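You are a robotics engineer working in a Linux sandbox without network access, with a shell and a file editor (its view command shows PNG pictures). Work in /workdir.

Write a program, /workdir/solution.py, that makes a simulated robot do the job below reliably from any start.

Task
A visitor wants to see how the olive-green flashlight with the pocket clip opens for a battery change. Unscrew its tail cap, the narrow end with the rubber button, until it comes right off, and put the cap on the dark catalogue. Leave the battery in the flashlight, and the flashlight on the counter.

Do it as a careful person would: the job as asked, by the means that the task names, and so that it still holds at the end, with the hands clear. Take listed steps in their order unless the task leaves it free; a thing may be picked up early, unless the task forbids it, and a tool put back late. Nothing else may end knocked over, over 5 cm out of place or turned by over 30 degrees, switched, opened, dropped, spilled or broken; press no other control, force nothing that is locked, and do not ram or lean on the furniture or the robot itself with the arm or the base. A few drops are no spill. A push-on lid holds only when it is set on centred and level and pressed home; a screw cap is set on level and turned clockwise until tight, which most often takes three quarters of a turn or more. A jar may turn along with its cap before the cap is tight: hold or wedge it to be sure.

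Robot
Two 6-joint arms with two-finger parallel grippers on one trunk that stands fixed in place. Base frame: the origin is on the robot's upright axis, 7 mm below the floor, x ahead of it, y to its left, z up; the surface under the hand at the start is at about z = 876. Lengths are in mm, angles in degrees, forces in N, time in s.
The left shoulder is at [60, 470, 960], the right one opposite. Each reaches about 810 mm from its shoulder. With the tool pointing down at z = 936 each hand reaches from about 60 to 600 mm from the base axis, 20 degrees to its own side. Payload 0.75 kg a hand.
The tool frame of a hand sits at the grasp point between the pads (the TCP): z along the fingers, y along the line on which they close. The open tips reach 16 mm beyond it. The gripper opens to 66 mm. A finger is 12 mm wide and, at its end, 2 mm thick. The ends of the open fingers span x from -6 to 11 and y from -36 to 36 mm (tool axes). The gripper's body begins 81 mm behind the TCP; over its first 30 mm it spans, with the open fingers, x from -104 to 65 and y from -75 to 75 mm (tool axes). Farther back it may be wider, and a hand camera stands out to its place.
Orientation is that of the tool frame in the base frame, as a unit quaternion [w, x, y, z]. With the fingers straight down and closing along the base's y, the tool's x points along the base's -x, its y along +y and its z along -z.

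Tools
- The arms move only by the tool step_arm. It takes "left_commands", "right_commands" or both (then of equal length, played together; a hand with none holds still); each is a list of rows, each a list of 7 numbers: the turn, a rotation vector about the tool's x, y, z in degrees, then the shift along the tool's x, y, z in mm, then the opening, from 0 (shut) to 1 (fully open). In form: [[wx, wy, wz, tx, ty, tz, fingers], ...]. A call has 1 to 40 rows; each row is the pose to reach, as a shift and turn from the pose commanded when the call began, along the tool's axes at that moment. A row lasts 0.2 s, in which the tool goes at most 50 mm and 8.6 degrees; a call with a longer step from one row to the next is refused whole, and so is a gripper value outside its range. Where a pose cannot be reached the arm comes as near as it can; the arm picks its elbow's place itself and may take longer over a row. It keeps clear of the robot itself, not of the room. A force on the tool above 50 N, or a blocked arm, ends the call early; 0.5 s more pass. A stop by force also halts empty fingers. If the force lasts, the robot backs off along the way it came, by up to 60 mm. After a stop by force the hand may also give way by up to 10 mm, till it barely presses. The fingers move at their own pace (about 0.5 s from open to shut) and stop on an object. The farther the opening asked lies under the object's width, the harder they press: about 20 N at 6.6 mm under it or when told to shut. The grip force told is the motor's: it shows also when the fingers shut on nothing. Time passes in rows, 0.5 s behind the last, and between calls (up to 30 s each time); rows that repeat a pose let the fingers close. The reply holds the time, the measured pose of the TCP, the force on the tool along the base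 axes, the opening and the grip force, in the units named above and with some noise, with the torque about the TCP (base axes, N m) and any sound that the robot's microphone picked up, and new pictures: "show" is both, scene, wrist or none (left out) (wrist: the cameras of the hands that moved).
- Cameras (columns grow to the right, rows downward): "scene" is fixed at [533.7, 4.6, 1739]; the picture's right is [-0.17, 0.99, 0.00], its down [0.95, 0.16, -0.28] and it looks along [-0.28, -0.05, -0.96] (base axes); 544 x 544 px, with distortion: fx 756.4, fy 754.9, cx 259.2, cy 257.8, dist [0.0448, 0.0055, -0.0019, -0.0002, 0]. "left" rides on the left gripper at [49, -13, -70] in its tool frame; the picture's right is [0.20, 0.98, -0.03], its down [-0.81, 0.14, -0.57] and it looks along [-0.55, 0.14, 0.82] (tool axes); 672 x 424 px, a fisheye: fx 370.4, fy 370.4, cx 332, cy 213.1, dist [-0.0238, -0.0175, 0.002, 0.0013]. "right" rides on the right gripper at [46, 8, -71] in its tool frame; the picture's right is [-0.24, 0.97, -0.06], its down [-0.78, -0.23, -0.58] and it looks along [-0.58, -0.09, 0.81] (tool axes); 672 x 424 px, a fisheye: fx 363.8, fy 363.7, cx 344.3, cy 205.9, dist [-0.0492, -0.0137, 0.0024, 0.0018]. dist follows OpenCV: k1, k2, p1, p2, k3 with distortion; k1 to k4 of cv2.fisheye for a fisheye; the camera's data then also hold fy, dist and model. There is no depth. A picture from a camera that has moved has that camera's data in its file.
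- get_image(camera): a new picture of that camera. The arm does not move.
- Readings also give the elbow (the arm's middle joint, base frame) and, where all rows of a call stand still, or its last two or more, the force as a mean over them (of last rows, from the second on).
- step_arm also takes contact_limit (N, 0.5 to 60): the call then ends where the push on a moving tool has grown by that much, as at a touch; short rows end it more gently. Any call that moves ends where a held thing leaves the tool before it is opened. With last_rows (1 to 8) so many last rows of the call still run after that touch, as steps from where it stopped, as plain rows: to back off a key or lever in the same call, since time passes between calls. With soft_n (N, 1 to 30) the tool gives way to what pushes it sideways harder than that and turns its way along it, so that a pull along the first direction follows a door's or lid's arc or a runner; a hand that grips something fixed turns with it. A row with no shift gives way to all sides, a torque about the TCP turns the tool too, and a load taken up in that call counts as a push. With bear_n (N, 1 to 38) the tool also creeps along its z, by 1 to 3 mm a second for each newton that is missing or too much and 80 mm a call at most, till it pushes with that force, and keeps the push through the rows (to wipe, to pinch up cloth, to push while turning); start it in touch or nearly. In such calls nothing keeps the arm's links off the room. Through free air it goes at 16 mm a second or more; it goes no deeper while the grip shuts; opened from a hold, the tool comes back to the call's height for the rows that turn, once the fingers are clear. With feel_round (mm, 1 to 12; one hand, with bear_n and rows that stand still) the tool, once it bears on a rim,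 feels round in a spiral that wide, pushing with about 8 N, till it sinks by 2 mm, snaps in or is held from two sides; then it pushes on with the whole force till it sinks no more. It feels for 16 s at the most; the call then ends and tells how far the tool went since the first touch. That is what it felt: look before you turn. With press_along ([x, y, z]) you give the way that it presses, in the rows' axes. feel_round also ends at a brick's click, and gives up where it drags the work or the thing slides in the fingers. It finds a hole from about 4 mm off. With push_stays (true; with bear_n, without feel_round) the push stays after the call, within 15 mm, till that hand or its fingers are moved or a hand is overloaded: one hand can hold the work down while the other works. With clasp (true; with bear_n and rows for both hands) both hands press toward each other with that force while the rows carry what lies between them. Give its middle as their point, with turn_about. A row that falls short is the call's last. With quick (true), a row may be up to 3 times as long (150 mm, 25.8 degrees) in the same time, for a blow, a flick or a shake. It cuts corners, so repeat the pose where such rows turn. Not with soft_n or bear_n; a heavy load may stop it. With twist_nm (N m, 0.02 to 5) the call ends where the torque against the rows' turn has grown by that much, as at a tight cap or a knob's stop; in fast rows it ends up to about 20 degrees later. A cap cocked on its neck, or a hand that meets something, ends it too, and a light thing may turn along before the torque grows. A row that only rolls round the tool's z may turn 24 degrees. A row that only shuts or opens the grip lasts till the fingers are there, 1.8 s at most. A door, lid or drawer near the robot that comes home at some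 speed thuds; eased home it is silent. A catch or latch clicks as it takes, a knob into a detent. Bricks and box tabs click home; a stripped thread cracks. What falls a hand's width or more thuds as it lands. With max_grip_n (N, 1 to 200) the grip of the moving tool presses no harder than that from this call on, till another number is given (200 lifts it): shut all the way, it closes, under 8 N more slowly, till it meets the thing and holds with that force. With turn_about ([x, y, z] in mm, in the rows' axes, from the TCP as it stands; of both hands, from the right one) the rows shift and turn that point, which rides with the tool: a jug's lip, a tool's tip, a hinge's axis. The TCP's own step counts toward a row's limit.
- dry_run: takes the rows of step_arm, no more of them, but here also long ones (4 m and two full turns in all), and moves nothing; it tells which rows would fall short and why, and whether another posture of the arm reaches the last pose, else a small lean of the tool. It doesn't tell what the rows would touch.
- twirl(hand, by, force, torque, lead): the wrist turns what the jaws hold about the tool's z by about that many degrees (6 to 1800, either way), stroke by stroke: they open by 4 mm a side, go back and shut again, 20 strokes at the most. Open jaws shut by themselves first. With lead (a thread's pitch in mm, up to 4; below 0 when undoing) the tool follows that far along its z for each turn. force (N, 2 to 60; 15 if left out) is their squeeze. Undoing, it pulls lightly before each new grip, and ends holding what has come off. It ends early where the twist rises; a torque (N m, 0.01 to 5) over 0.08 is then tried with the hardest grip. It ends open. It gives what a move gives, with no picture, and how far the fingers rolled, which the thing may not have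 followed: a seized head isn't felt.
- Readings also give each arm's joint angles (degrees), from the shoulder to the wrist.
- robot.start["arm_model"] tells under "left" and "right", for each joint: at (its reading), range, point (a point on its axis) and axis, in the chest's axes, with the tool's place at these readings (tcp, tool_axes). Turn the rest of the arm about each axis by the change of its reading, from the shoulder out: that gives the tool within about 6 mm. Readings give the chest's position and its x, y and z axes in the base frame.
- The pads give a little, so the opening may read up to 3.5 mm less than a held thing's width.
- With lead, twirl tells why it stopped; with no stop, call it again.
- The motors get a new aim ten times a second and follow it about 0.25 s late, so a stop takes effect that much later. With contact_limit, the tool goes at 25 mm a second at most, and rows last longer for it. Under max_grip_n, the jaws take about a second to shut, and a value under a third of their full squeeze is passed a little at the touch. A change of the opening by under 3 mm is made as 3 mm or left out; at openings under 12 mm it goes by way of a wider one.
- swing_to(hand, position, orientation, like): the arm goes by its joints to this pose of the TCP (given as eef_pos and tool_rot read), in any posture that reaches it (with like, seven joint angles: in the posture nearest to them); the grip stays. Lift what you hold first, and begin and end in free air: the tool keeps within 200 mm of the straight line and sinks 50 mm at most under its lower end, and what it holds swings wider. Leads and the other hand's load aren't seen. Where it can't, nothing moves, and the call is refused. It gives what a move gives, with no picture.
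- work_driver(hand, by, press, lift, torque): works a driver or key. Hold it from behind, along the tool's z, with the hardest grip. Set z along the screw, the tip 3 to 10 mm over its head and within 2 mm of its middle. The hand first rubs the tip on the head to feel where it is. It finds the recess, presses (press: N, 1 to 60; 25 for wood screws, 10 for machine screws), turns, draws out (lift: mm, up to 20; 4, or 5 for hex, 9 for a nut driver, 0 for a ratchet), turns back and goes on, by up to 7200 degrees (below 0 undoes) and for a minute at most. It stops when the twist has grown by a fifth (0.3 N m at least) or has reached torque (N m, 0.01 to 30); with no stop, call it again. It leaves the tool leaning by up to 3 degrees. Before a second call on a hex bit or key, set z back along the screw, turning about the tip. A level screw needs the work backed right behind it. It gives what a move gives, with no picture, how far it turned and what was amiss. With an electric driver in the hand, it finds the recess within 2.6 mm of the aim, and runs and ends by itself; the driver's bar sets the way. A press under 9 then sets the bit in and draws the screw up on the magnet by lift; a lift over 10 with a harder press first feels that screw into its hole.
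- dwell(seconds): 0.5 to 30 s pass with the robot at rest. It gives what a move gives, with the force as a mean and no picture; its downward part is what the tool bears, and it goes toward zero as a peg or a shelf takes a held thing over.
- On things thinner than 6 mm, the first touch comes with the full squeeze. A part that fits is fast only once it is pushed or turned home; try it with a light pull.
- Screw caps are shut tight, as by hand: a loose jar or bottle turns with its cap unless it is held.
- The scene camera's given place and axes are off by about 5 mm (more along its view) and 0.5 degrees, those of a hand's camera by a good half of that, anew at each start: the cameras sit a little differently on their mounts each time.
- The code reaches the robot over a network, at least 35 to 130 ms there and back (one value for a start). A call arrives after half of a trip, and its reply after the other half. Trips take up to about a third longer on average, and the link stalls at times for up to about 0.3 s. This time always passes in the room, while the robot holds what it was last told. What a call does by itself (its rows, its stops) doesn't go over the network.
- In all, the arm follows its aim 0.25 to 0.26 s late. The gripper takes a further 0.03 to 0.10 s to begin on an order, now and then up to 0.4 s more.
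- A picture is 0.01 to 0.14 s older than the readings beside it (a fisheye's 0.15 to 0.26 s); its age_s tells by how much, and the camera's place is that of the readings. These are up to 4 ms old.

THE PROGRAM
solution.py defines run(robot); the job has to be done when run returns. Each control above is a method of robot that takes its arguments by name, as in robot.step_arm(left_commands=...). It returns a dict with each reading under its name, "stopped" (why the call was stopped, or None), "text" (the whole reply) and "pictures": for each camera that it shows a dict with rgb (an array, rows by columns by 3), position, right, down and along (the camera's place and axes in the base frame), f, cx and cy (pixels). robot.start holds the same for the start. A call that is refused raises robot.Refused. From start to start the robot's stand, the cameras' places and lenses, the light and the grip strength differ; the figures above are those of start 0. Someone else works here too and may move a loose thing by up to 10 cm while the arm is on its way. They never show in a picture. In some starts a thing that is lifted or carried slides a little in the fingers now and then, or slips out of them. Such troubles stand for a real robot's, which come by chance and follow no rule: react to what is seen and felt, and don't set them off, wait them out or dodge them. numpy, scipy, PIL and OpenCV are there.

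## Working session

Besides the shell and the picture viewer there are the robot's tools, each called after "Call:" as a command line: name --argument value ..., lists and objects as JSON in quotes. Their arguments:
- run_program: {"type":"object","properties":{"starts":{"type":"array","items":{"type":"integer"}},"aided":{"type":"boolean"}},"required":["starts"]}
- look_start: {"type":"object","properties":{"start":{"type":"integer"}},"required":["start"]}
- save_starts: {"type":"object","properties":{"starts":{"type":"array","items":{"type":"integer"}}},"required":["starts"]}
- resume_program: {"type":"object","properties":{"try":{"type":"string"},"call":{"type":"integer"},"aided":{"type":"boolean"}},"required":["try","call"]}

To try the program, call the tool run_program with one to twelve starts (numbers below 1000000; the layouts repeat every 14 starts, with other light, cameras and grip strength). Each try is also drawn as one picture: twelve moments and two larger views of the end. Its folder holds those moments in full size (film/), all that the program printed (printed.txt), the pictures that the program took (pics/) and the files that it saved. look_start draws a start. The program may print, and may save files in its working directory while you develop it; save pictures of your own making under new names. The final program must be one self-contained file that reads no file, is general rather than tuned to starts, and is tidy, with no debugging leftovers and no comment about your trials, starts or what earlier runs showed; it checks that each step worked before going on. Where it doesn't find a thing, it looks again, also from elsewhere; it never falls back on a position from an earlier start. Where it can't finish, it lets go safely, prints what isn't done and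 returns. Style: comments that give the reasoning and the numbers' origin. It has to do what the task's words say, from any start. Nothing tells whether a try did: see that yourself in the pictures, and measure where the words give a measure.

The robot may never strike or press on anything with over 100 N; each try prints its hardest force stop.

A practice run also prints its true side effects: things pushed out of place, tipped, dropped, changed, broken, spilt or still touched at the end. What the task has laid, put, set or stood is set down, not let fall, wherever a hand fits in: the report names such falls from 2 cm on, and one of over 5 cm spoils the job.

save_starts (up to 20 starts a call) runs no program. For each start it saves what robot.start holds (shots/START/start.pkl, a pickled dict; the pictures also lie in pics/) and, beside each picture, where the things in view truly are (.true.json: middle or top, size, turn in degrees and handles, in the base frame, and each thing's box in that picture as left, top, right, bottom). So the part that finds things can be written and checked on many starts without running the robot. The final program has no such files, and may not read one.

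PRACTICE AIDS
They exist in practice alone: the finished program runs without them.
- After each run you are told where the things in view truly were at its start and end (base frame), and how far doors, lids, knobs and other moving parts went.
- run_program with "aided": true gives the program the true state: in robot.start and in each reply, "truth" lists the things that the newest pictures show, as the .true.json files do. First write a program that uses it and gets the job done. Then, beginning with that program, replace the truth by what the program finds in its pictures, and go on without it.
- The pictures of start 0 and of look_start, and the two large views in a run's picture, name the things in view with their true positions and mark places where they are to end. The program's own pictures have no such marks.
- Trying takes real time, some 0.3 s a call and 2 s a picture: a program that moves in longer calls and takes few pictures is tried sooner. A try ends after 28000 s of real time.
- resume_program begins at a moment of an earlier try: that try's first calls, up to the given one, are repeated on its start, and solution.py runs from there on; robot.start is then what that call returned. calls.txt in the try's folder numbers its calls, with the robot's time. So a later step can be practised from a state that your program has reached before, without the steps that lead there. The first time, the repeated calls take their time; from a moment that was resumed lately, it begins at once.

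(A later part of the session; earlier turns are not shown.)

```bash
cd /workdir && cat parts/25_find.py parts/30_arm.py
```

```text
# ---------------------------------------------------------------- finding things

def blobs(mask, least):
    """The pixel coordinates of each patch of a mask, largest first."""
    mask = cv2.morphologyEx(mask.astype(np.uint8), cv2.MORPH_CLOSE, np.ones((5, 5)))
    _, labels, stats, _ = cv2.connectedComponentsWithStats(mask)
    order = [i for i in np.argsort(-stats[:, 4]) if i and stats[i, 4] >= least]
    return [np.argwhere(labels == i)[:, ::-1].astype(float) for i in order[:30]]


def on_level(picture, pixels, z):
    """Where the rays of these pixels meet the height z."""
    rays = picture.rays(pixels)
    return picture.pose.p + rays * column((z - picture.pose.p[2]) / np.minimum(rays[:, 2], -0.05))


def spot(picture, length, profile, levels, lying=False):
    """Sightings of olive things of this shape that rest on one of these heights."""
    middle = middle_of(profile, length)
    radii = np.array(profile)[:, 1] * length
    rots, rise = [np.eye(3)], middle[2]
    if lying:
        rots, rise = rot_z(np.arange(0, 360, 10)) @ rot_y(90), radii.max()
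    found = []
    for pixels in blobs(picture.olive > 0.5, 60):
        centres = on_level(picture, pixels.mean(0), np.asarray(levels) + rise)
        poses = Pose(np.repeat(centres, len(rots), 0), np.tile(rots, (len(centres), 1, 1))) @ Pose(-middle)
        score, area = overlap(picture, poses.p, poses.z, length, profile)
        shared = (score + 0.6 * area) / 1.6
        likeness = shared / (area + len(pixels) / picture.data["f"] ** 2 - shared)
        best = np.argmax(likeness)
        if likeness[best] > 0.3:
            guess = Pose(poses.p[best], poses.R[best])
            sight = guess.at(middle) - picture.pose.p
            depth = np.r_[sight / sight[2] * (np.ptp(levels) / 6 + 3), 0, 0]
            doubt = np.diag(np.square([8.0, 8, 8, 4, 4])) + np.outer(depth, depth)
            found.append(Sighting(picture, guess, doubt, length, profile))
    return [sighting for sighting in found if sighting.sound]


def bottle_places(picture, counter, length):
    """Where water bottles stand. They are clear, but their lids are bright yellow,
    0.22 flashlight lengths wide, and 1.5 such lengths over the counter."""
    yellow = (picture.yellow > 0.4) & (picture.light > 70) & (picture.green > -0.4)
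    places = []
    for pixels in blobs(yellow, 40):
        place = on_level(picture, pixels.mean(0), counter + 1.5 * length)[0]
        sight = place - picture.pose.p
        sides = np.sort(cv2.minAreaRect(np.float32(pixels))[1]) * norm(sight) / picture.data["f"]
        if sight[2] < -0.35 * norm(sight) and sides[0] > 0.11 * length and sides[1] < 0.4 * length:
            places.append(place[:2])
    return places


def catalogue_outline(picture, level, near, length):
    """The part of the catalogue's dark green cover that the picture shows, as a
    convex outline in the base's x and y, or None."""
    step = 3.0
    grid = np.arange(-480, 481, step)
    points = np.dstack(np.broadcast_arrays(near[0] + grid, near[1] + grid[:, None], level))
    pixels = picture.project(points)
    green, yellow, light = (picture.sample(image, pixels)
                            for image in (picture.green, picture.yellow, picture.light))
    title = (green > 0.2) & (yellow > -0.45) & (yellow < 0.03) & (light > 70)
    green, yellow = (cv2.GaussianBlur(image, (0, 0), 1.2) for image in (green, yellow))
    cover = (green - yellow > 0.06) & (green > 0.03 - 0.5 * yellow) & (light > 18) & (light < 235)
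    cover = cv2.morphologyEx(cover.astype(np.uint8), cv2.MORPH_OPEN, np.ones((5, 5)))
    for cells in blobs(cover, 0.25 * (length / step) ** 2):
        inside = tuple(cells.astype(int).T[::-1])
        hull = cv2.convexHull(np.float32(points[inside][:, :2]))
        # The cover measures about 1.1 by 1.6 flashlight lengths and has a teal title.
        short, long = np.sort(cv2.minAreaRect(hull)[1]) / length
        if 0.55 < short < 1.45 and long < 2.0 and title[inside].sum() > 8:
            return hull[:, 0].astype(float)
    return None


# ---------------------------------------------------------------- the arms

# Link lengths, taken from the joints' places in robot.start["arm_model"].
UPPER_ARM, FOREARM, HAND = np.array([59.55, 0.0, 300.0]), 300.0, 199.7
FULL_OPENING = 66.0
# Waist, shoulder, elbow, forearm roll, wrist pitch, tool roll. Narrower than
# the true ranges, to keep off the mast, the straight elbow and the straight wrist.
LOWEST = np.array([-150, -60, 21, -168, 12, -170])
HIGHEST = np.array([85, 66, 135, 168, 123, 170])
# Friction leaves each joint behind its command: reading less command after a
# move down (first row) and up. These are first values; each move renews them.
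USUAL_LAG = np.array([[0.15, 1.25, 0.6, 0.15, 0.45, 0.15],
                      [-0.15, -0.65, -0.35, -0.15, -0.1, -0.15]])


class Arm:
    """Kinematics and motion of one arm. Joints and poses are the true ones as
    far as known: the readings plus the offset that the pictures have shown."""

    def __init__(self, robot, side):
        self.robot, self.side = robot, side
        self.sign = 1 if side == "right" else -1
        self.shoulder = np.add(robot.start["arm_model"][side]["point"][1], robot.start["chest position"])
        self.other = None
        self.offset = np.zeros(6)
        self.travel = 0.0                   # degrees of posture change since the last picture
        self.opening = 1.0
        self._read(robot.start)
        self._anchor()

    def links(self, q):
        """The elbow's place and the tool's pose at the joints q."""
        upper = rot_z(self.sign * q[..., 0]) @ rot_y(q[..., 1])
        fore = upper @ rot_y(q[..., 2])
        hand = fore @ rot_z(self.sign * q[..., 3]) @ rot_y(q[..., 4]) @ rot_z(self.sign * q[..., 5])
        elbow = self.shoulder + upper @ UPPER_ARM
        return elbow, Pose(elbow + FOREARM * fore[..., 2] + HAND * hand[..., 2], hand)

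    def tool_at(self, q):
        return self.links(q)[1]

    def joints_for(self, tool):
        """Elbow up, wrist bent down. Beyond reach the elbow's angle goes on
        falling, so that such a pose shows as outside the limits."""
        wrist = tool.backed(HAND).p - self.shoulder
        upper, crook = norm(UPPER_ARM), angle_between(UPPER_ARM, UP)
        cosine = (dot(wrist, wrist) - upper ** 2 - FOREARM ** 2) / (2 * upper * FOREARM)
        bend = np.arccos(np.clip(cosine, -1, 1))
        rise = np.degrees(np.arctan2(FOREARM * np.sin(bend), upper + FOREARM * np.cos(bend)))
        shoulder, elbow = angle_between(wrist, UP) - rise - crook, np.degrees(bend) + crook
        rest = (rot_z(bearing(wrist)) @ rot_y(shoulder + elbow)).swapaxes(-1, -2) @ tool.R
        return np.stack(np.broadcast_arrays(
            self.sign * bearing(wrist), shoulder, elbow - 100 * np.maximum(cosine - 1, 0),
            self.sign * bearing(rest[..., 2]), angle_between(rest[..., 2], UP),
            self.sign * bearing(rest[..., 2, :] * [-1, 1, 1])), -1)

    def leeway(self, q):
        """How far each joint is inside its limits."""
        q = q - self.offset
        room = np.minimum(q - LOWEST, HIGHEST - q)
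        # Rolled half round, the bracket on the hand's back would meet the forearm.
        room[..., 4] = np.minimum(room[..., 4], HIGHEST[4] - 23 * ramp(np.abs(q[..., 5]), 90, 135) - q[..., 4])
        return room

    @property
    def joints(self):
        return self.reading + self.offset

    @property
    def tool(self):
        return self.tool_at(self.joints)

    def _read(self, reply):
        # The tool's pose is told with more digits than the joints' angles.
        rot = Rotation.from_quat(np.roll(reply[self.side + "_tool_rot"], -1)).as_matrix()
        self.reading = self.joints_for(Pose(reply[self.side + "_eef_pos"], rot))
        self.width = reply[self.side + "_width"]
        self.force = np.array(reply.get(self.side + "_mean force", reply[self.side + "_wrist_force"]))

    def _anchor(self):
        """Rows count from the commanded pose, which isn't told and which a stop
        changes. A swing to where the tool already is makes it known again."""
        self.aim, self.lag = self.reading.copy(), USUAL_LAG.copy()
        here = self.tool_at(self.reading)
        try:
            self._read(self.robot.swing_to(
                hand=self.side, position=here.p.tolist(), like=np.insert(self.reading, 2, 0).tolist(),
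                orientation=np.roll(Rotation.from_matrix(here.R).as_quat(), 1).tolist()))
        except self.robot.Refused:
            self.aim -= self.lag.mean(0)

    def _play(self, aims):
        for first in range(0, len(aims), 40):
            part = aims[first:first + 40]
            steps = self.tool_at(self.aim).inverse() @ self.tool_at(part)
            rows = np.c_[turn_vector(steps.R), steps.p, np.full(len(part), self.opening)]
            reply = self.robot.step_arm(**{self.side + "_commands": rows.tolist()})
            self.travel += np.abs(part[-1] - self.aim)[:5].max()
            self.aim = part[-1]
            self._read(reply)
            self.other._read(reply)
            if reply["stopped"] or np.abs(self.reading - self.aim).max() > 8:
                self._anchor()
                raise Trouble(f"the {self.side} arm stopped ({reply['stopped'] or 'short of its aim'})")

    def follow(self, path, speed, learn=True):
        """Moves along a list of close-set joint postures, by speed mm a row."""
        path = np.r_[[self.joints], path]
        # Each joint is commanded ahead by its lag, so that all of them take up
        # their slack first and the tool stays on its line.
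        lag, way, turned_at = self.reading - self.aim, np.zeros(6), path[0]
        aims = [self.aim]
        for before, q in zip(path, path[1:]):
            moves = (np.abs(q - turned_at) > 0.04) | ((q - turned_at) * way > 0)
            way = np.where(moves, np.sign(q - turned_at), way)
            turned_at = np.where(moves, q, turned_at)
            lag = np.select([way < 0, way > 0], self.lag, lag)
            aims += [before - self.offset - lag, q - self.offset - lag]
        aims = np.array(aims)
        tools = self.tool_at(aims)
        turns = norm(turn_vector(tools.R[:-1].swapaxes(1, 2) @ tools.R[1:]))
        # A row may turn 8.6 degrees; a running mean eases the start and the end.
        rows = np.max([norm(np.diff(tools.p, axis=0)) / speed, turns / 8,
                       np.abs(np.diff(aims, axis=0)).max(1) / 10], axis=0)
        clock = np.r_[0, np.cumsum(rows + 1e-9)]
        even = np.r_[0, np.linspace(0, clock[-1], int(clock[-1]) + 2), clock[-1], clock[-1]]
        times = np.convolve(even, np.ones(3) / 3, "valid")
        self._play(np.array([np.interp(times, clock, joint) for joint in aims.T]).T)
        if learn:
            change = self.reading - self.aim - lag
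            went = (self.joints - path[0]) * way
            # A joint that stuck shows only that its lag is larger than was thought.
            trust = np.select([went > max(0.1, 0.05 * np.abs(went).max()), change * way < 0], [0.7, 1.0])
            self.lag += np.array([way < 0, way > 0]) * trust * change

    def settle(self, q, within):
        """Corrects by the readings till the tool is within so many mm and degrees.
        The joints come to rest some 0.25 degrees off at random, so 1 mm is luck."""
        goal = self.tool_at(q)
        for tries in range(8):
            miss = self.tool.inverse() @ goal
            if max(norm(miss.p), norm(turn_vector(miss.R))) < within + 0.15 * tries:
                break
            self.follow([q], 15)

    def slide(self, goal, speed=10, learn=True):
        """Moves the tool straight to goal."""
        path = self.joints_for(self.tool.toward(goal, np.linspace(0, 1, 25)[1:]))
        if self.leeway(path).min() < min(-1, self.leeway(self.joints).min()) \
                or np.abs(np.diff(path, axis=0)).max() > 30:
            raise Trouble(f"the {self.side} hand can't reach that far")
        self.follow(path, speed, learn)
        return path[-1]

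    def reach(self, goal, speed=10, within=1.2):
        self.settle(self.slide(goal, speed), within)

    def roll_to(self, angle):
        """Turns the hand about its own axis; rising angles are clockwise seen from the wrist."""
        self.follow(np.linspace(self.joints, np.r_[self.joints[:5], self.sign * angle], 9)[1:], 40, learn=False)

    def fingers(self, width):
        """Opens to width mm; 0 shuts with the full grip."""
        self.opening = float(min(width / FULL_OPENING, 1))
        self.rest()

    def rest(self):
        """Holds still for a moment and takes new readings."""
        self._play(np.tile(self.aim, (3, 1)))
```

```bash
cd /workdir && cat parts/40_estimate.py parts/50_plan.py
```

```text
# ---------------------------------------------------------------- what is known

class View(Picture):
    """A new picture of a hand's camera, with the posture in which it was taken."""

    def __init__(self, arm):
        super().__init__(arm.robot.get_image(camera=arm.side)["pictures"][arm.side])
        self.arm, self.reading = arm, arm.reading
        self.mount = arm.tool_at(arm.reading).inverse() @ self.pose


class Thing:
    """A round part. Its pose is kept in the frame of the hand that holds it,
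    or in the base frame while no hand does."""

    def __init__(self, name, profile, slot):
        self.name, self.profile, self.slot = name, profile, slot
        self.holder, self.local = None, None

    @property
    def pose(self):
        return self.holder.tool @ self.local if self.holder else self.local


class Estimate:
    """Kalman filter over all that the hands' cameras can tell: how far each
    joint's reading and each camera's mount are off, the flashlight's length and
    the poses of its two parts. The readings alone miss by up to 25 mm."""

    LENGTH = 24

    def __init__(self, arms):
        self.slots = {arm: np.arange(12) + 12 * k for k, arm in enumerate(arms)}
        self.body = Thing("flashlight", WHOLE, np.arange(25, 30))
        self.cap = Thing("cap", CAP, np.arange(30, 35))
        # Joint offsets that add up to the 2 to 6 degrees that the robot's data
        # name, the mount's 3 mm and 0.3 degrees, and a pocket light of 14 cm.
        arm = [1, 1, 1, 3, 1.5, 3] + [3] * 3 + [0.35] * 3
        self.P = np.diag(np.square(arm * 2 + [10] + [1] * 10)).astype(float)
        self.x = np.zeros(len(self.P))
        self.x[self.LENGTH] = 140

    @property
    def length(self):
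        return self.x[self.LENGTH]

    def middle(self, thing):
        return middle_of(thing.profile, self.length)

    def _tool(self, arm, x):
        return arm.tool_at(arm.reading + x[self.slots[arm][:6]]) if arm else Pose()

    def _camera(self, view, x):
        offset, shift, tilt = np.split(x[self.slots[view.arm]], [6, 9])
        return view.arm.tool_at(view.reading + offset) @ view.mount @ Pose(shift, turn(tilt))

    def _pose(self, thing, x):
        return self._tool(thing.holder, x) @ displaced(thing.local, self.middle(thing), x[thing.slot])

    def _update(self, miss, noise, gate=np.inf):
        """Takes in that miss(x) should be zero, unless that is too unlikely."""
        effect, value = slopes(miss, self.x), miss(self.x)
        weight = np.linalg.inv(effect @ self.P @ effect.T + noise)
        if value @ weight @ value > gate:
            return False
        gain = self.P @ effect.T @ weight
        self.x = self.x - gain @ value
        self.P = self.P - gain @ effect @ self.P
        self.P = (self.P + self.P.T) / 2
        for arm, slot in self.slots.items():
            arm.offset = self.x[slot[:6]]
        for thing in (self.body, self.cap):
            if thing.local:
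                thing.local = displaced(thing.local, self.middle(thing), self.x[thing.slot])
            self.x[thing.slot] = 0
        return True

    def _age(self):
        """The links sag with the posture, so the offsets drift as an arm moves."""
        for arm, slot in self.slots.items():
            self.P[slot[:6], slot[:6]] += 0.2 ** 2 * arm.travel / 60
            arm.travel = 0.0

    def loosen(self, thing, shift, tilt):
        self.P[thing.slot, thing.slot] += np.square(np.r_[np.ones(3) * shift, tilt, tilt])

    def place(self, thing, pose, shift, tilt):
        """Starts afresh with the thing lying free near pose."""
        thing.holder, thing.local = None, pose
        self.P[thing.slot, :] = self.P[:, thing.slot] = 0
        self.loosen(thing, shift, tilt)

    def hand_over(self, thing, holder):
        """From now on the thing moves with holder, or with None stays where it is."""
        self._age()
        local = self._tool(holder, self.x).inverse() @ thing.pose
        change = np.eye(len(self.x))
        change[thing.slot] = slopes(lambda x: displacement(
            local, self.middle(thing), self._tool(holder, x).inverse() @ self._pose(thing, x)), self.x)
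        self.P = change @ self.P @ change.T
        thing.holder, thing.local = holder, local

    def gripped(self, arm, thing):
        """Shut pads bring the axis midway between them, and parallel to them."""
        height = dot(arm.tool.p - thing.pose.p, thing.pose.z)

        def miss(x):
            held = self._tool(arm, x).inverse() @ self._pose(thing, x)
            return np.array([held.at(UP * height)[1], np.degrees(held.z[1])])

        self._update(miss, np.diag([0.8, 1.0]) ** 2, gate=16)

    def locate(self, view):
        """Gives the view its camera's true place, as far as that is known by now."""
        self._age()
        view.pose = self._camera(view, self.x)
        return view

    def _miss(self, thing, view, seen, length):
        """As a function of the state: how far the thing lies from seen, a pose that
        was fitted with this length. A longer one farther off would look the same."""
        middle = middle_of(thing.profile, length)

        def miss(x):
            near = self._camera(view, x).inverse() @ self._pose(thing, x)
            return displacement(seen, middle, view.pose @ Pose(near.p * length / x[self.LENGTH], near.R))

        return miss

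    def take_in(self, thing, sighting):
        # Right sightings pass this gate in 9999 of 10000 cases (chi-square of five).
        return self._update(self._miss(thing, sighting.picture, sighting.pose, sighting.length),
                            sighting.doubt, gate=26)

    def see(self, thing, view):
        """Finds the thing near where it is thought to be, and learns from that."""
        effect = slopes(self._miss(thing, self.locate(view), thing.pose, self.length), self.x)
        sighting = Sighting(view, thing.pose, effect @ self.P @ effect.T + np.eye(5), self.length, thing.profile)
        return sighting.sound and self.take_in(thing, sighting)

    def look(self, thing, view):
        """Like see, but in case of need also as if the thing had slid."""
        self._age()
        for shift, tilt in ((0, 0), (4, 4), (12, 12)):
            before = self.P.copy()
            self.loosen(thing, shift, tilt)
            if self.see(thing, view):
                return True
            self.P = before
        return False


# ---------------------------------------------------------------- planning

# Balls (x, y, z, radius; tool frame) round the open fingers and round the rest
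# of the hand: rail, motor, camera and bracket, after the sizes in the robot's data.
FINGER_BALLS = np.array([[2, side * y, z, r] for side in (-1, 1)
                         for y, z, r in ((35, 6, 10), (40, -22, 15), (46, -55, 22))], float)
HAND_BALLS = np.array([[0, -48, -92, 30], [0, 48, -92, 30], [0, 0, -105, 40], [0, 0, -155, 38],
                       [52, 0, -88, 32], [-87, 0, -115, 36]], float)
CAMERA = np.array([50.0, 0, -72])
GAZE = rot_y(-20) @ UP              # the camera sees this way past the fingers
STAND_OFF = 65                      # a grip is approached from this far along the fingers
ROLL = 145                          # a stroke rolls the wrist from +ROLL to -ROLL
RAISED = np.array([0.0, -15, 50, 0, 90, 0])     # hand 40 cm over the shoulder, drawn in


def grip_pose(height, lean, azimuth):
    """The tool in a thing's frame: on its axis, leaning from it toward azimuth.
    The camera is on the lower side, where it sees the most of the thing."""
    return Pose(UP * height, rot_z(azimuth) @ rot_y(lean) @ np.diag([1.0, -1, -1]))


def moved_balls(pose, balls):
    centres = pose.at(balls[:, :3])
    return np.concatenate([centres, np.broadcast_to(balls[:, 3:], centres.shape[:-1] + (1,))], -1)


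def ball_gaps(balls, others):
    """For each ball the gap to the nearest of the others."""
    a, b = balls[..., :3], others[..., :3]
    square = column(dot(a, a)) + dot(b, b)[..., None, :] - 2 * a @ b.swapaxes(-1, -2)
    return (np.sqrt(np.abs(square)) - others[..., None, :, 3]).min(-1) - balls[..., 3]


def pinch(room, easy):
    """A cost that is 0 with easy room, 1 with none, and steep beyond."""
    return np.sum(np.maximum(1 - room / easy, 0) ** 2 + 30 * np.maximum(-room / easy, 0), axis=-1)


class Planner:
    """Chooses grips, postures and paths that keep clear of what is known to be there."""

    def __init__(self, estimate, counter, clearings, bottles):
        self.things = [thing for thing in (estimate.body, estimate.cap) if thing.local]
        self.length, self.counter, self.clearings = estimate.length, counter, clearings
        # Upright posts (place, radius, top): the robot's mast, and each bottle's
        # body and neck with 15 mm to spare.
        self.posts = [(np.array([-90, 0]), 70, 3000)] + [
            (place, radius * self.length + 15, counter + top * self.length + 15)
            for place in bottles for radius, top in ((0.24, 1.3), (0.12, 1.55))]

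    def thing_balls(self, thing):
        low, high = thing.profile[0][0] * self.length + 10, thing.profile[-1][0] * self.length - 12
        balls = [[0, 0, height, 15] for height in np.linspace(low, high, 1 + int((high - low) / 20))]
        return moved_balls(thing.local, np.array(balls))

    def balls(self, arm, q, loaded=True):
        loads = [self.thing_balls(thing) for thing in self.things if loaded and thing.holder is arm]
        fingers = FINGER_BALLS * ([1, 0.5, 1, 1] if loads else 1)
        elbow, tool = arm.links(q)
        balls = moved_balls(tool, np.concatenate([[[0, 0, -HAND, 42]] * 6, HAND_BALLS, fingers, *loads]))
        balls[..., :6, :3] += (elbow - tool.backed(HAND).p)[..., None, :] * column(np.linspace(0, 1, 6))
        return balls

    def others(self, arm):
        """The other arm, and the things that this one doesn't hold."""
        loose = [self.thing_balls(thing) for thing in self.things if not thing.holder]
        return np.concatenate([self.balls(arm.other, arm.other.joints), *loose])

    def gaps(self, balls, others):
        z, radius = balls[..., 2], balls[..., 3]
        gaps = np.minimum(z - radius - self.counter, ball_gaps(balls, others))
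        for place, width, top in self.posts:
            gaps = np.minimum(gaps, np.maximum(norm(balls[..., :2] - place) - width, z - top) - radius)
        return gaps

    def cost(self, arm, q, others, loaded=True):
        balls = self.balls(arm, q, loaded)
        # Mugs and glasses of up to 11 cm are hard to see, so they are taken to
        # stand everywhere but round the flashlight's place and on the catalogue.
        free = balls[..., 2] - self.counter - 110
        for place, radius in self.clearings:
            free = np.maximum(free, radius - norm(balls[..., :2] - place[:2]))
        return (pinch(arm.leeway(q), np.array([10, 10, 22, 20, 10, 12]))
                + pinch(self.gaps(balls, others), 40) + 0.1 * pinch(free - balls[..., 3], 30)
                # Near the waist's axis a small miss of the wrist swings the whole arm.
                + pinch(norm(balls[..., :1, :2] - arm.shoulder[:2]) - 100, 60))

    def route(self, arm, goal):
        """A path of joint postures, by three stops, that keeps an open flashlight's tail up."""
        start, others = arm.joints, self.others(arm)
        blend = np.array([np.interp(np.linspace(0, 4, 33), range(5), e) for e in np.eye(5)]).T
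        straight = np.linspace(start, goal, 5)

        def path(detours):
            return blend @ straight + blend[:, 1:4] @ detours.reshape(-1, 3, 6)

        def cost(detours):
            q = path(detours)
            tool = arm.tool_at(q)
            toll = 1 + 3 * self.cost(arm, q, others)
            for thing in self.things:
                if thing.holder is arm and thing.profile is not CAP:
                    toll += (np.maximum(angle_between(tool.R @ thing.local.z, UP) - 20, 0) / 12) ** 2
            way = norm(np.diff(tool.p, axis=1)) + 2 * norm(np.diff(q, axis=1))
            return dot(way, toll[:, 1:] + toll[:, :-1])

        overhead = (RAISED - straight[1:4]) * [0, 1, 1, 0, 0, 0]
        guesses = np.outer([0, 0.3, 0.6, 1], overhead.ravel())
        best = path(cheapest(cost, guesses, 14, [150] * 12, narrowing=0.8))[0]
        gaps = self.gaps(self.balls(arm, best), others).min(1)
        if gaps.min() < min(0, gaps[0] - 3) or arm.leeway(best).min() < min(-1, arm.leeway(start).min()):
            raise Trouble(f"no clear way for the {arm.side} arm")
        return best[1:]

    def lookout(self, arm, point, distance):
        """A posture from which the hand's camera looks steeply down at point."""
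        others = self.others(arm)

        def cost(q):
            tool = arm.tool_at(q)
            sight = point - tool.at(CAMERA)
            return ((angle_between(sight, tool.R @ GAZE) / 8) ** 2 + ((norm(sight) - distance) / 40) ** 2
                    + ((angle_between(sight, -UP) - 35) / 25) ** 2 + (norm(q - arm.joints) / 200) ** 2
                    + 3 * self.cost(arm, q, others))

        return cheapest(cost, arm.joints, np.array([40, 25, 25, 40, 30, 100]), [1200] * 8)

    def grip(self, arm, pose, height, leans, azimuths=None):
        """The best grip on a thing at pose, as near to the first of leans as is
        easy, with room to come from the stand-off and to lift. Also its cost and lean."""
        others = self.balls(arm.other, arm.other.joints, loaded=False)
        azimuths = np.arange(0, 360, 7.5) if azimuths is None else azimuths
        lean, azimuth = (a.ravel() for a in np.meshgrid(leans, azimuths))
        tool = pose @ grip_pose(height, lean, azimuth)
        postures = [arm.joints_for(each) for each in (tool, tool.backed(STAND_OFF), tool.shifted(UP * 40))]
        cost = (sum(self.cost(arm, q, others, loaded=False) + (norm(q - postures[0]) / 90) ** 2 for q in postures)
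                + ((lean - leans[0]) / 40) ** 2 + (postures[0][:, 5] / 150) ** 2)
        best = np.argmin(cost)
        return grip_pose(height, lean[best], azimuth[best]), cost[best], lean[best]

    def landing(self, arm, local, foot, places, costs, tilts):
        """The tool pose that sets the point foot of a held thing on one of the places."""
        others = self.others(arm)
        which, spin, tilt = (a.ravel() for a in np.meshgrid(range(len(places)), np.arange(0, 360, 10), tilts))
        # A tilt toward the shoulder lengthens the reach.
        hinge = unit(np.cross(places[which] - arm.shoulder, UP))
        tool = Pose(places[which], turn(hinge * column(tilt)) @ rot_z(spin)) @ Pose(-foot) @ local.inverse()
        low, high = arm.joints_for(tool), arm.joints_for(tool.shifted(UP * 40))
        cost = (self.cost(arm, low, others, loaded=False) + self.cost(arm, high, others, loaded=False)
                + np.asarray(costs)[which] + (tilt / 10) ** 2 + (norm(high - arm.joints) / 250) ** 2)
        best = np.argmin(cost)
        return Pose(tool.p[best], tool.R[best]), cost[best]

    def meeting(self, worker, body, home, errand):
        """Where the other hand is to take the flashlight by its head, so that the
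        worker can turn the cap from straight above it and go on to the posture
        errand. Gives the flashlight's pose there and the other hand's grip."""
        helper = worker.other
        on_cap = grip_pose(self.length, 0, 0)

        def choice(x):
            pose = Pose(x[..., :3], turn(x[..., 3:5] @ np.eye(3)[:2]) @ rot_z(x[..., 5]))
            return pose, grip_pose(HEAD_GRIP * self.length, x[..., 6], x[..., 7])

        def cost(x):
            pose, grip = choice(x)
            holding, coming = (helper.joints_for((pose @ grip).backed(back)) for back in (0, STAND_OFF))
            giving, leaving, turning, over = (worker.joints_for((pose @ each).backed(back))
                                              for each in (body.local.inverse(), on_cap) for back in (0, STAND_OFF))
            turning[:, 5], over[:, 5] = ROLL, -ROLL
            giver, taker = self.balls(worker, giving, False), self.balls(helper, holding, False)
            return (sum(self.cost(helper, q, giver, False) for q in (holding, coming))
                    + sum(self.cost(worker, q, taker, False) for q in (giving, leaving, turning, over, errand))
                    + sum(pinch(q[:, 4:5] - LOWEST[4], 25) for q in (holding, coming, giving, turning))
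                    + (norm(x[:, 3:5]) / 22) ** 2 + ((x[:, 6] - 85) / 12) ** 2
                    + norm(pose.p - home) / 250)

        guess = [320, 0, self.counter + 170, 0, 0, 0, 85, 0]
        spread = np.array([90, 110, 50, 12, 12, 150, 6, 150])
        return choice(cheapest(cost, guess, spread, [3000] + [700] * 13, narrowing=0.72))
```

```bash
cd /workdir && cat parts/60_job.py dev/e8.py dev/debug.py
```

```text
# ---------------------------------------------------------------- the job

class Job:
    def __init__(self, robot):
        self.robot = robot
        self.arms = left, right = Arm(robot, "left"), Arm(robot, "right")
        left.other, right.other = right, left
        self.estimate = Estimate(self.arms)
        self.body, self.cap = self.estimate.body, self.estimate.cap
        self.overviews = []                 # pictures that show the surroundings
        self.home = None                    # where the flashlight stood
        self.catalogue = None               # its outline
        self.worker = None                  # the hand that fetches the flashlight and turns the cap

    @property
    def length(self):
        return self.estimate.length

    def located(self, picture):
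        return self.estimate.locate(picture) if isinstance(picture, View) else picture

    def scene(self):
        return Picture(self.robot.get_image(camera="scene")["pictures"]["scene"])

    def planner(self, spare=0):
        """A planner for things as they are known now; spare raises the counter."""
        bottles = []
        for picture in self.overviews:
            for place in bottle_places(self.located(picture), self.home[2], self.length):
                same = [group for group in bottles if norm(np.mean(group, 0) - place) < 70]
                if same:
                    same[0].append(place)
                else:
                    bottles.append([place])
        clearings = [(self.home, 90)]
        if self.catalogue is not None:
            clearings.append((self.catalogue.mean(0), 110))
        return Planner(self.estimate, self.home[2] + spare, clearings,
                       [np.median(group, 0) for group in bottles])

    def go(self, arm, goal, spare=0):
        """Takes the arm round all that is in the way to a posture or a tool pose."""
        q = arm.joints_for(goal) if isinstance(goal, Pose) else goal
        arm.follow(self.planner(spare).route(arm, q), 30 if arm.opening == 0 else 40)

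    # ------------------------------------------------------------ looking

    def sweep(self, arm, waists):
        """Pictures of the counter from high up, with the camera rolled to the top."""
        views = []
        arm.follow(np.linspace(arm.joints, np.r_[arm.joints[0], RAISED[1:]], 20)[1:], 40)
        for waist in waists:
            arm.follow(np.linspace(arm.joints, np.r_[waist, RAISED[1:5], 165], 20)[1:], 40)
            views.append(View(arm))
        return views

    def survey(self):
        """Finds the standing flashlight: first ahead and where the arms point, then all round."""
        for all_round in (False, True):
            for arm in self.arms:
                waists = np.arange(70, -141, -30) if all_round else np.arange(55, min(-36, arm.joints[0] - 30), -30)
                self.overviews += self.sweep(arm, waists[::-1])
            self.overviews.append(self.scene())
            # Any counter height is tried at which these arms could work.
            found = [sighting for picture in self.overviews
                     for sighting in spot(picture, self.length, WHOLE, np.arange(780, 1081, 20))
                     if min(norm(sighting.pose.p - arm.shoulder) for arm in self.arms) < 850]

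            def votes(one):
                return one.support + sum((each.support * each.cover) ** 2 for each in found
                                         if norm(each.pose.p - one.pose.p) < 130) * 5

            for sighting in sorted(found, key=votes, reverse=True)[:3]:
                if self.confirm(sighting, found):
                    return
        raise Trouble("the olive flashlight was not found")

    def confirm(self, sighting, found):
        """Takes a closer look at a sighting, with the hand that is to do the work."""
        self.estimate.__init__(self.arms)
        self.body, self.cap = self.estimate.body, self.estimate.cap
        self.estimate.place(self.body, Pose(sighting.pose.p), 50, 0.1)
        for each in sorted(found, key=lambda each: -each.support):
            if isinstance(each.picture, View) and each.support > 0.6:
                self.estimate.take_in(self.body, each)
        self.home = self.body.pose.p
        self.find_catalogue(self.overviews)
        self.choose_worker()
        # The counter's height is at first as unsure as the flashlight's size.
        for distance, spare in ((330, 50), (230, 20)):
            middle = self.body.pose.at(self.estimate.middle(self.body))
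            self.go(self.worker, self.planner(spare).lookout(self.worker, middle, distance), spare)
            view = View(self.worker)
            if not self.follow_with_eyes(self.body, view):
                return False
            self.overviews.append(view)
            self.home = self.body.pose.p
        self.find_catalogue(self.overviews)
        return True

    def follow_with_eyes(self, thing, view):
        return self.estimate.look(thing, view)

    def look(self, arm, thing):
        if not self.follow_with_eyes(thing, View(arm)):
            raise Trouble(f"the {thing.name} is not where it was")

    def find_catalogue(self, pictures):
        """Keeps the fullest outline; far and slanting views count less."""
        best = 0
        for picture in map(self.located, pictures):
            hull = catalogue_outline(picture, self.home[2] + CATALOGUE * self.length, self.home, self.length)
            if hull is not None:
                worth = cv2.contourArea(np.float32(hull)) / (200 + norm(hull.mean(0) - picture.pose.p[:2]))
                if worth > best:
                    best, self.catalogue = worth, hull
        return best > 0

    def cap_places(self):
        """Places well inside the catalogue's outline, and a cost for being near its edge."""
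        hull = np.float32(self.catalogue)
        low, high = hull.min(0), hull.max(0)
        grid = np.mgrid[low[0]:high[0]:14, low[1]:high[1]:14].reshape(2, -1).T
        depth = np.array([cv2.pointPolygonTest(hull, (float(x), float(y)), True) for x, y in grid])
        keep = depth >= min(32, depth.max())
        level = np.full(keep.sum(), self.home[2] + CATALOGUE * self.length)
        return np.c_[grid[keep], level], ((depth.max() - depth[keep]) / 30) ** 2

    def cap_landing(self, arm, local):
        return self.planner().landing(arm, local, UP * CAP[0][0] * self.length, *self.cap_places(), (0, 7, 14, 21))

    def turning_grip(self):
        """The finger tips, 16 mm long, end 3.5 mm short of the cap's rim."""
        return grip_pose(CAP[0][0] * self.length + 19.5, 0, 0)

    def fetching_grip(self, arm):
        return self.planner().grip(arm, self.body.pose, CAP[0][0] * self.length + 15, np.arange(0, 71, 5))

    def choose_worker(self):
        def cost(arm):
            lay = 0 if self.catalogue is None else self.cap_landing(arm, self.turning_grip().inverse())[1]
            return self.fetching_grip(arm)[1] + min(lay, 25)

        self.worker = min(self.arms, key=cost)

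    # ------------------------------------------------------------ handling

    def close_in(self, arm, thing, grip, rolls=()):
        """Brings the open fingers round the thing, steering by pictures. Views with
        the hand rolled tell how the camera sits against the fingers."""
        self.go(arm, (thing.pose @ grip).backed(STAND_OFF))
        here = arm.joints
        planner = self.planner()
        for roll in rolls:
            swept = np.linspace(here, here + [0, 0, 0, 0, 0, arm.sign * roll], 8)
            if arm.leeway(swept).min() > 0 and planner.gaps(planner.balls(arm, swept), planner.others(arm)).min() > 10:
                arm.follow(swept[-1:], 40, learn=False)
                self.look(arm, thing)
        arm.roll_to(arm.sign * here[5])
        for back, within in ((28, 3), (0, 1.2 if arm is self.worker else 2.5)):
            self.look(arm, thing)
            arm.reach((thing.pose @ grip).backed(back), within=within)

    def shut_on(self, arm, thing):
        arm.fingers(0)
        if not 0.1 * self.length < arm.width < 0.26 * self.length:
            raise Trouble(f"the {arm.side} hand shut to {arm.width:.0f} mm, which doesn't fit the {thing.name}")
        self.estimate.loosen(thing, 1, 1)
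        self.estimate.gripped(arm, thing)

    def let_go(self, arm):
        arm.fingers(FULL_OPENING)
        arm.slide(arm.tool.backed(STAND_OFF), 15)

    def set_down(self, arm, thing, tool):
        """Lowers in small steps till the hand stays behind its aim, then lets go."""
        arm.slide(tool.shifted(UP * 22))
        arm.reach(tool.shifted(UP * 12), 5)
        for height in np.arange(9.5, -25, -2.5):
            arm.slide(tool.shifted(UP * height), 5, learn=False)
            if arm.tool.p[2] - tool.p[2] - height > 3:
                break
        else:
            raise Trouble(f"the {thing.name} met nothing to stand on")
        self.estimate.hand_over(thing, None)
        self.let_go(arm)

    # ------------------------------------------------------------ the steps

    def fetch(self):
        worker, body = self.worker, self.body
        self.close_in(worker, body, self.fetching_grip(worker)[0], rolls=(-60, 60))
        self.home = body.pose.p
        self.shut_on(worker, body)
        self.estimate.hand_over(body, worker)
        worker.slide(worker.tool.shifted(UP * 40))
        self.look(worker, body)

    def pass_on(self):
        worker, helper, body = self.worker, self.worker.other, self.body
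        errand = worker.joints_for(self.cap_landing(worker, self.turning_grip().inverse())[0])
        pose, grip = self.planner().meeting(worker, body, self.home, np.clip(errand, LOWEST, HIGHEST))
        self.go(worker, pose @ body.local.inverse())
        self.look(worker, body)
        self.close_in(helper, body, grip)
        self.shut_on(helper, body)
        self.estimate.hand_over(body, helper)
        self.let_go(worker)
        self.estimate.loosen(body, 1, 1)
        self.look(worker, body)

    def unscrew(self):
        pass


CATALOGUE = 0.064
def run(robot):
    j=Job(robot);j.survey();j.fetch();j.pass_on()
    w,h,body=j.worker,j.worker.other,j.body
    grip=j.turning_grip();grip=grip.rolled(ROLL-w.sign*w.joints_for(body.pose@grip)[5])
    j.close_in(w,body,grip,rolls=(-240,-120))
    def state(tag):
        robot.get_image(camera=h.side)
        b=tru('slim clip flashlight');c=tru('tail cap',body.pose.p+UP*100)
        gap=norm(np.array(c['centre'])-b['centre']) if b and c else -1
        say(tag,'rel',body.pose.inverse().at(w.tool.p),'F',w.force,h.force,'w',w.width,h.width,f'gap {gap:.1f}',[(t['centre'],t['yaw'],t['tilt']) for t in (b,c) if t])
        return gap
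    g0=state('start')
    for k in range(9):
        w.fingers(0);state('shut')
        w.roll_to(-ROLL);state('turned')
        t=w.tool
        for d in (4,8,12):
            w.slide(t.backed(d),5,learn=False);g=state(f'pull{d}')
        if g>g0+11:
            w.slide(t.backed(30),5);state('off');View(w);w.slide(t.backed(70),5);state('off');View(w);break
        w.slide(t,5,learn=False);state('back')
        w.fingers(44);w.roll_to(ROLL);j.look(w,body);w.reach(body.pose@grip)


# ======== dev only
import pickle,time,traceback
np.set_printoptions(precision=1,suppress=True,linewidth=200)
DBG=dict(log=[],out=open('dbg.txt','w'),truth=[],clock=0,n=0,sights=[],t0=time.time())
def say(*a): print(f"[{DBG['n']} {DBG['clock']:.0f}s]",*a,file=DBG['out'],flush=True)
class Spy:
    def __init__(s,r): s.r=r;s.start=r.start;s.Refused=r.Refused
    def __getattr__(s,n):
        def f(**k):
            DBG['n']+=1
            d=getattr(s.r,n)(**k)
            DBG['clock']=d.get('clock',DBG['clock'])
            if n=='get_image':
                DBG['log'].append((str(DBG['n']),d,None));DBG['truth']=d.get('truth',[])
            elif d['stopped'] or 'sound' in d['text'] or 'short' in d['text']: say('!!',n,d['stopped'],[l for l in d['text'].split('\n') if not l.startswith(('left_','right_','chest','clock'))])
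            return d
        return f
def tru(name,near=None):
    c=[t for t in DBG['truth'] if t['name']==name]
    if near is not None: c=[t for t in c if norm(np.array(t['centre'])-near)<160]
    return c[0] if c else None
def wrap(cls,name,after=None,before=None):
    f=getattr(cls,name)
    def g(self,*a,**k):
        if before: before(self,*a,**k)
        r=f(self,*a,**k)
        if after: after(self,r,*a,**k)
        return r
    setattr(cls,name,g)
def _sight(s,r,*a,**k): DBG['last']=s
wrap(Sighting,'__init__',_sight)
def _see0(e,thing,view): DBG['guess']=thing.pose
def _see(e,r,thing,view):
    s=DBG['last'];t=tru('slim clip flashlight' if thing is e.body else 'tail cap',thing.pose.at(e.middle(thing)))
    c=thing.pose.at(UP*e.length*(0.412 if thing is e.body else 0.913))
    it=view.arm.tool.inverse()@thing.pose
    say(f"  see#{len(DBG['sights'])} {view.arm.side[0]} {thing.name[:3]} {'ok' if r else 'NO'} {s.support:.2f}/{s.cover:.2f} inn",displacement(DBG['guess'],s.middle,s.pose),f'L {e.length:.1f} tilt {angle_between(thing.pose.z,UP):.0f}',*(('err',c-t['centre'],t['tilt']) if t else ()))
    pts,n=outline(s.picture,s.pose,s.length,s.profile)
    DBG['sights'].append(([i for i,l in enumerate(DBG['log']) if any(c is view.data for c in l[1]['pictures'].values())][0],s.picture.project(s.pose.at(pts)) if len(pts) else np.zeros((0,2)),bool(r),s.support))
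wrap(Estimate,'see',_see,_see0)
wrap(Arm,'settle',lambda a,r,q,*x,**k: say('  settle',a.side[0],(a.tool.inverse()@a.tool_at(q)).p,'q',a.joints.round()))
wrap(Arm,'fingers',lambda a,r,w: say('  fingers',a.side[0],round(w),'->',a.width,'F',a.force))
wrap(Job,'go',lambda j,r,a,*x,**k: say(' go',a.side[0],a.tool.p.round(),'q',a.joints.round()))
wrap(Planner,'grip',lambda p,r,a,*x,**k: say(' grip',a.side[0],f'cost {r[1]:.1f} lean {r[2]}'))
wrap(Planner,'landing',lambda p,r,a,*x,**k: say(' landing',a.side[0],r[0].p.round(),f'cost {r[1]:.1f} lean {angle_between(r[0].z,-UP):.0f}'))
wrap(Planner,'meeting',lambda p,r,*x,**k: say(' meeting',r[0].p.round(),f'tilt {angle_between(r[0].z,UP):.0f} lean {angle_between(r[1].z,-UP):.0f}'))
for _n in 'survey confirm fetch pass_on unscrew lay_cap take_back stand set_down recover regrip_cap check'.split():
    if hasattr(Job,_n): wrap(Job,_n,None,lambda j,*a,_n=_n,**k: say(_n.upper()))
_run=run
def run(robot):
    try: _run(Spy(robot))
    except Exception: say(traceback.format_exc());print('EXC',traceback.format_exc()[-200:])
    finally:
        say('real',round(time.time()-DBG['t0']),'cpu',round(time.process_time()))
        pickle.dump(DBG['log'],open('log.pkl','wb'));pickle.dump(DBG['sights'],open('sights.pkl','wb'))
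```

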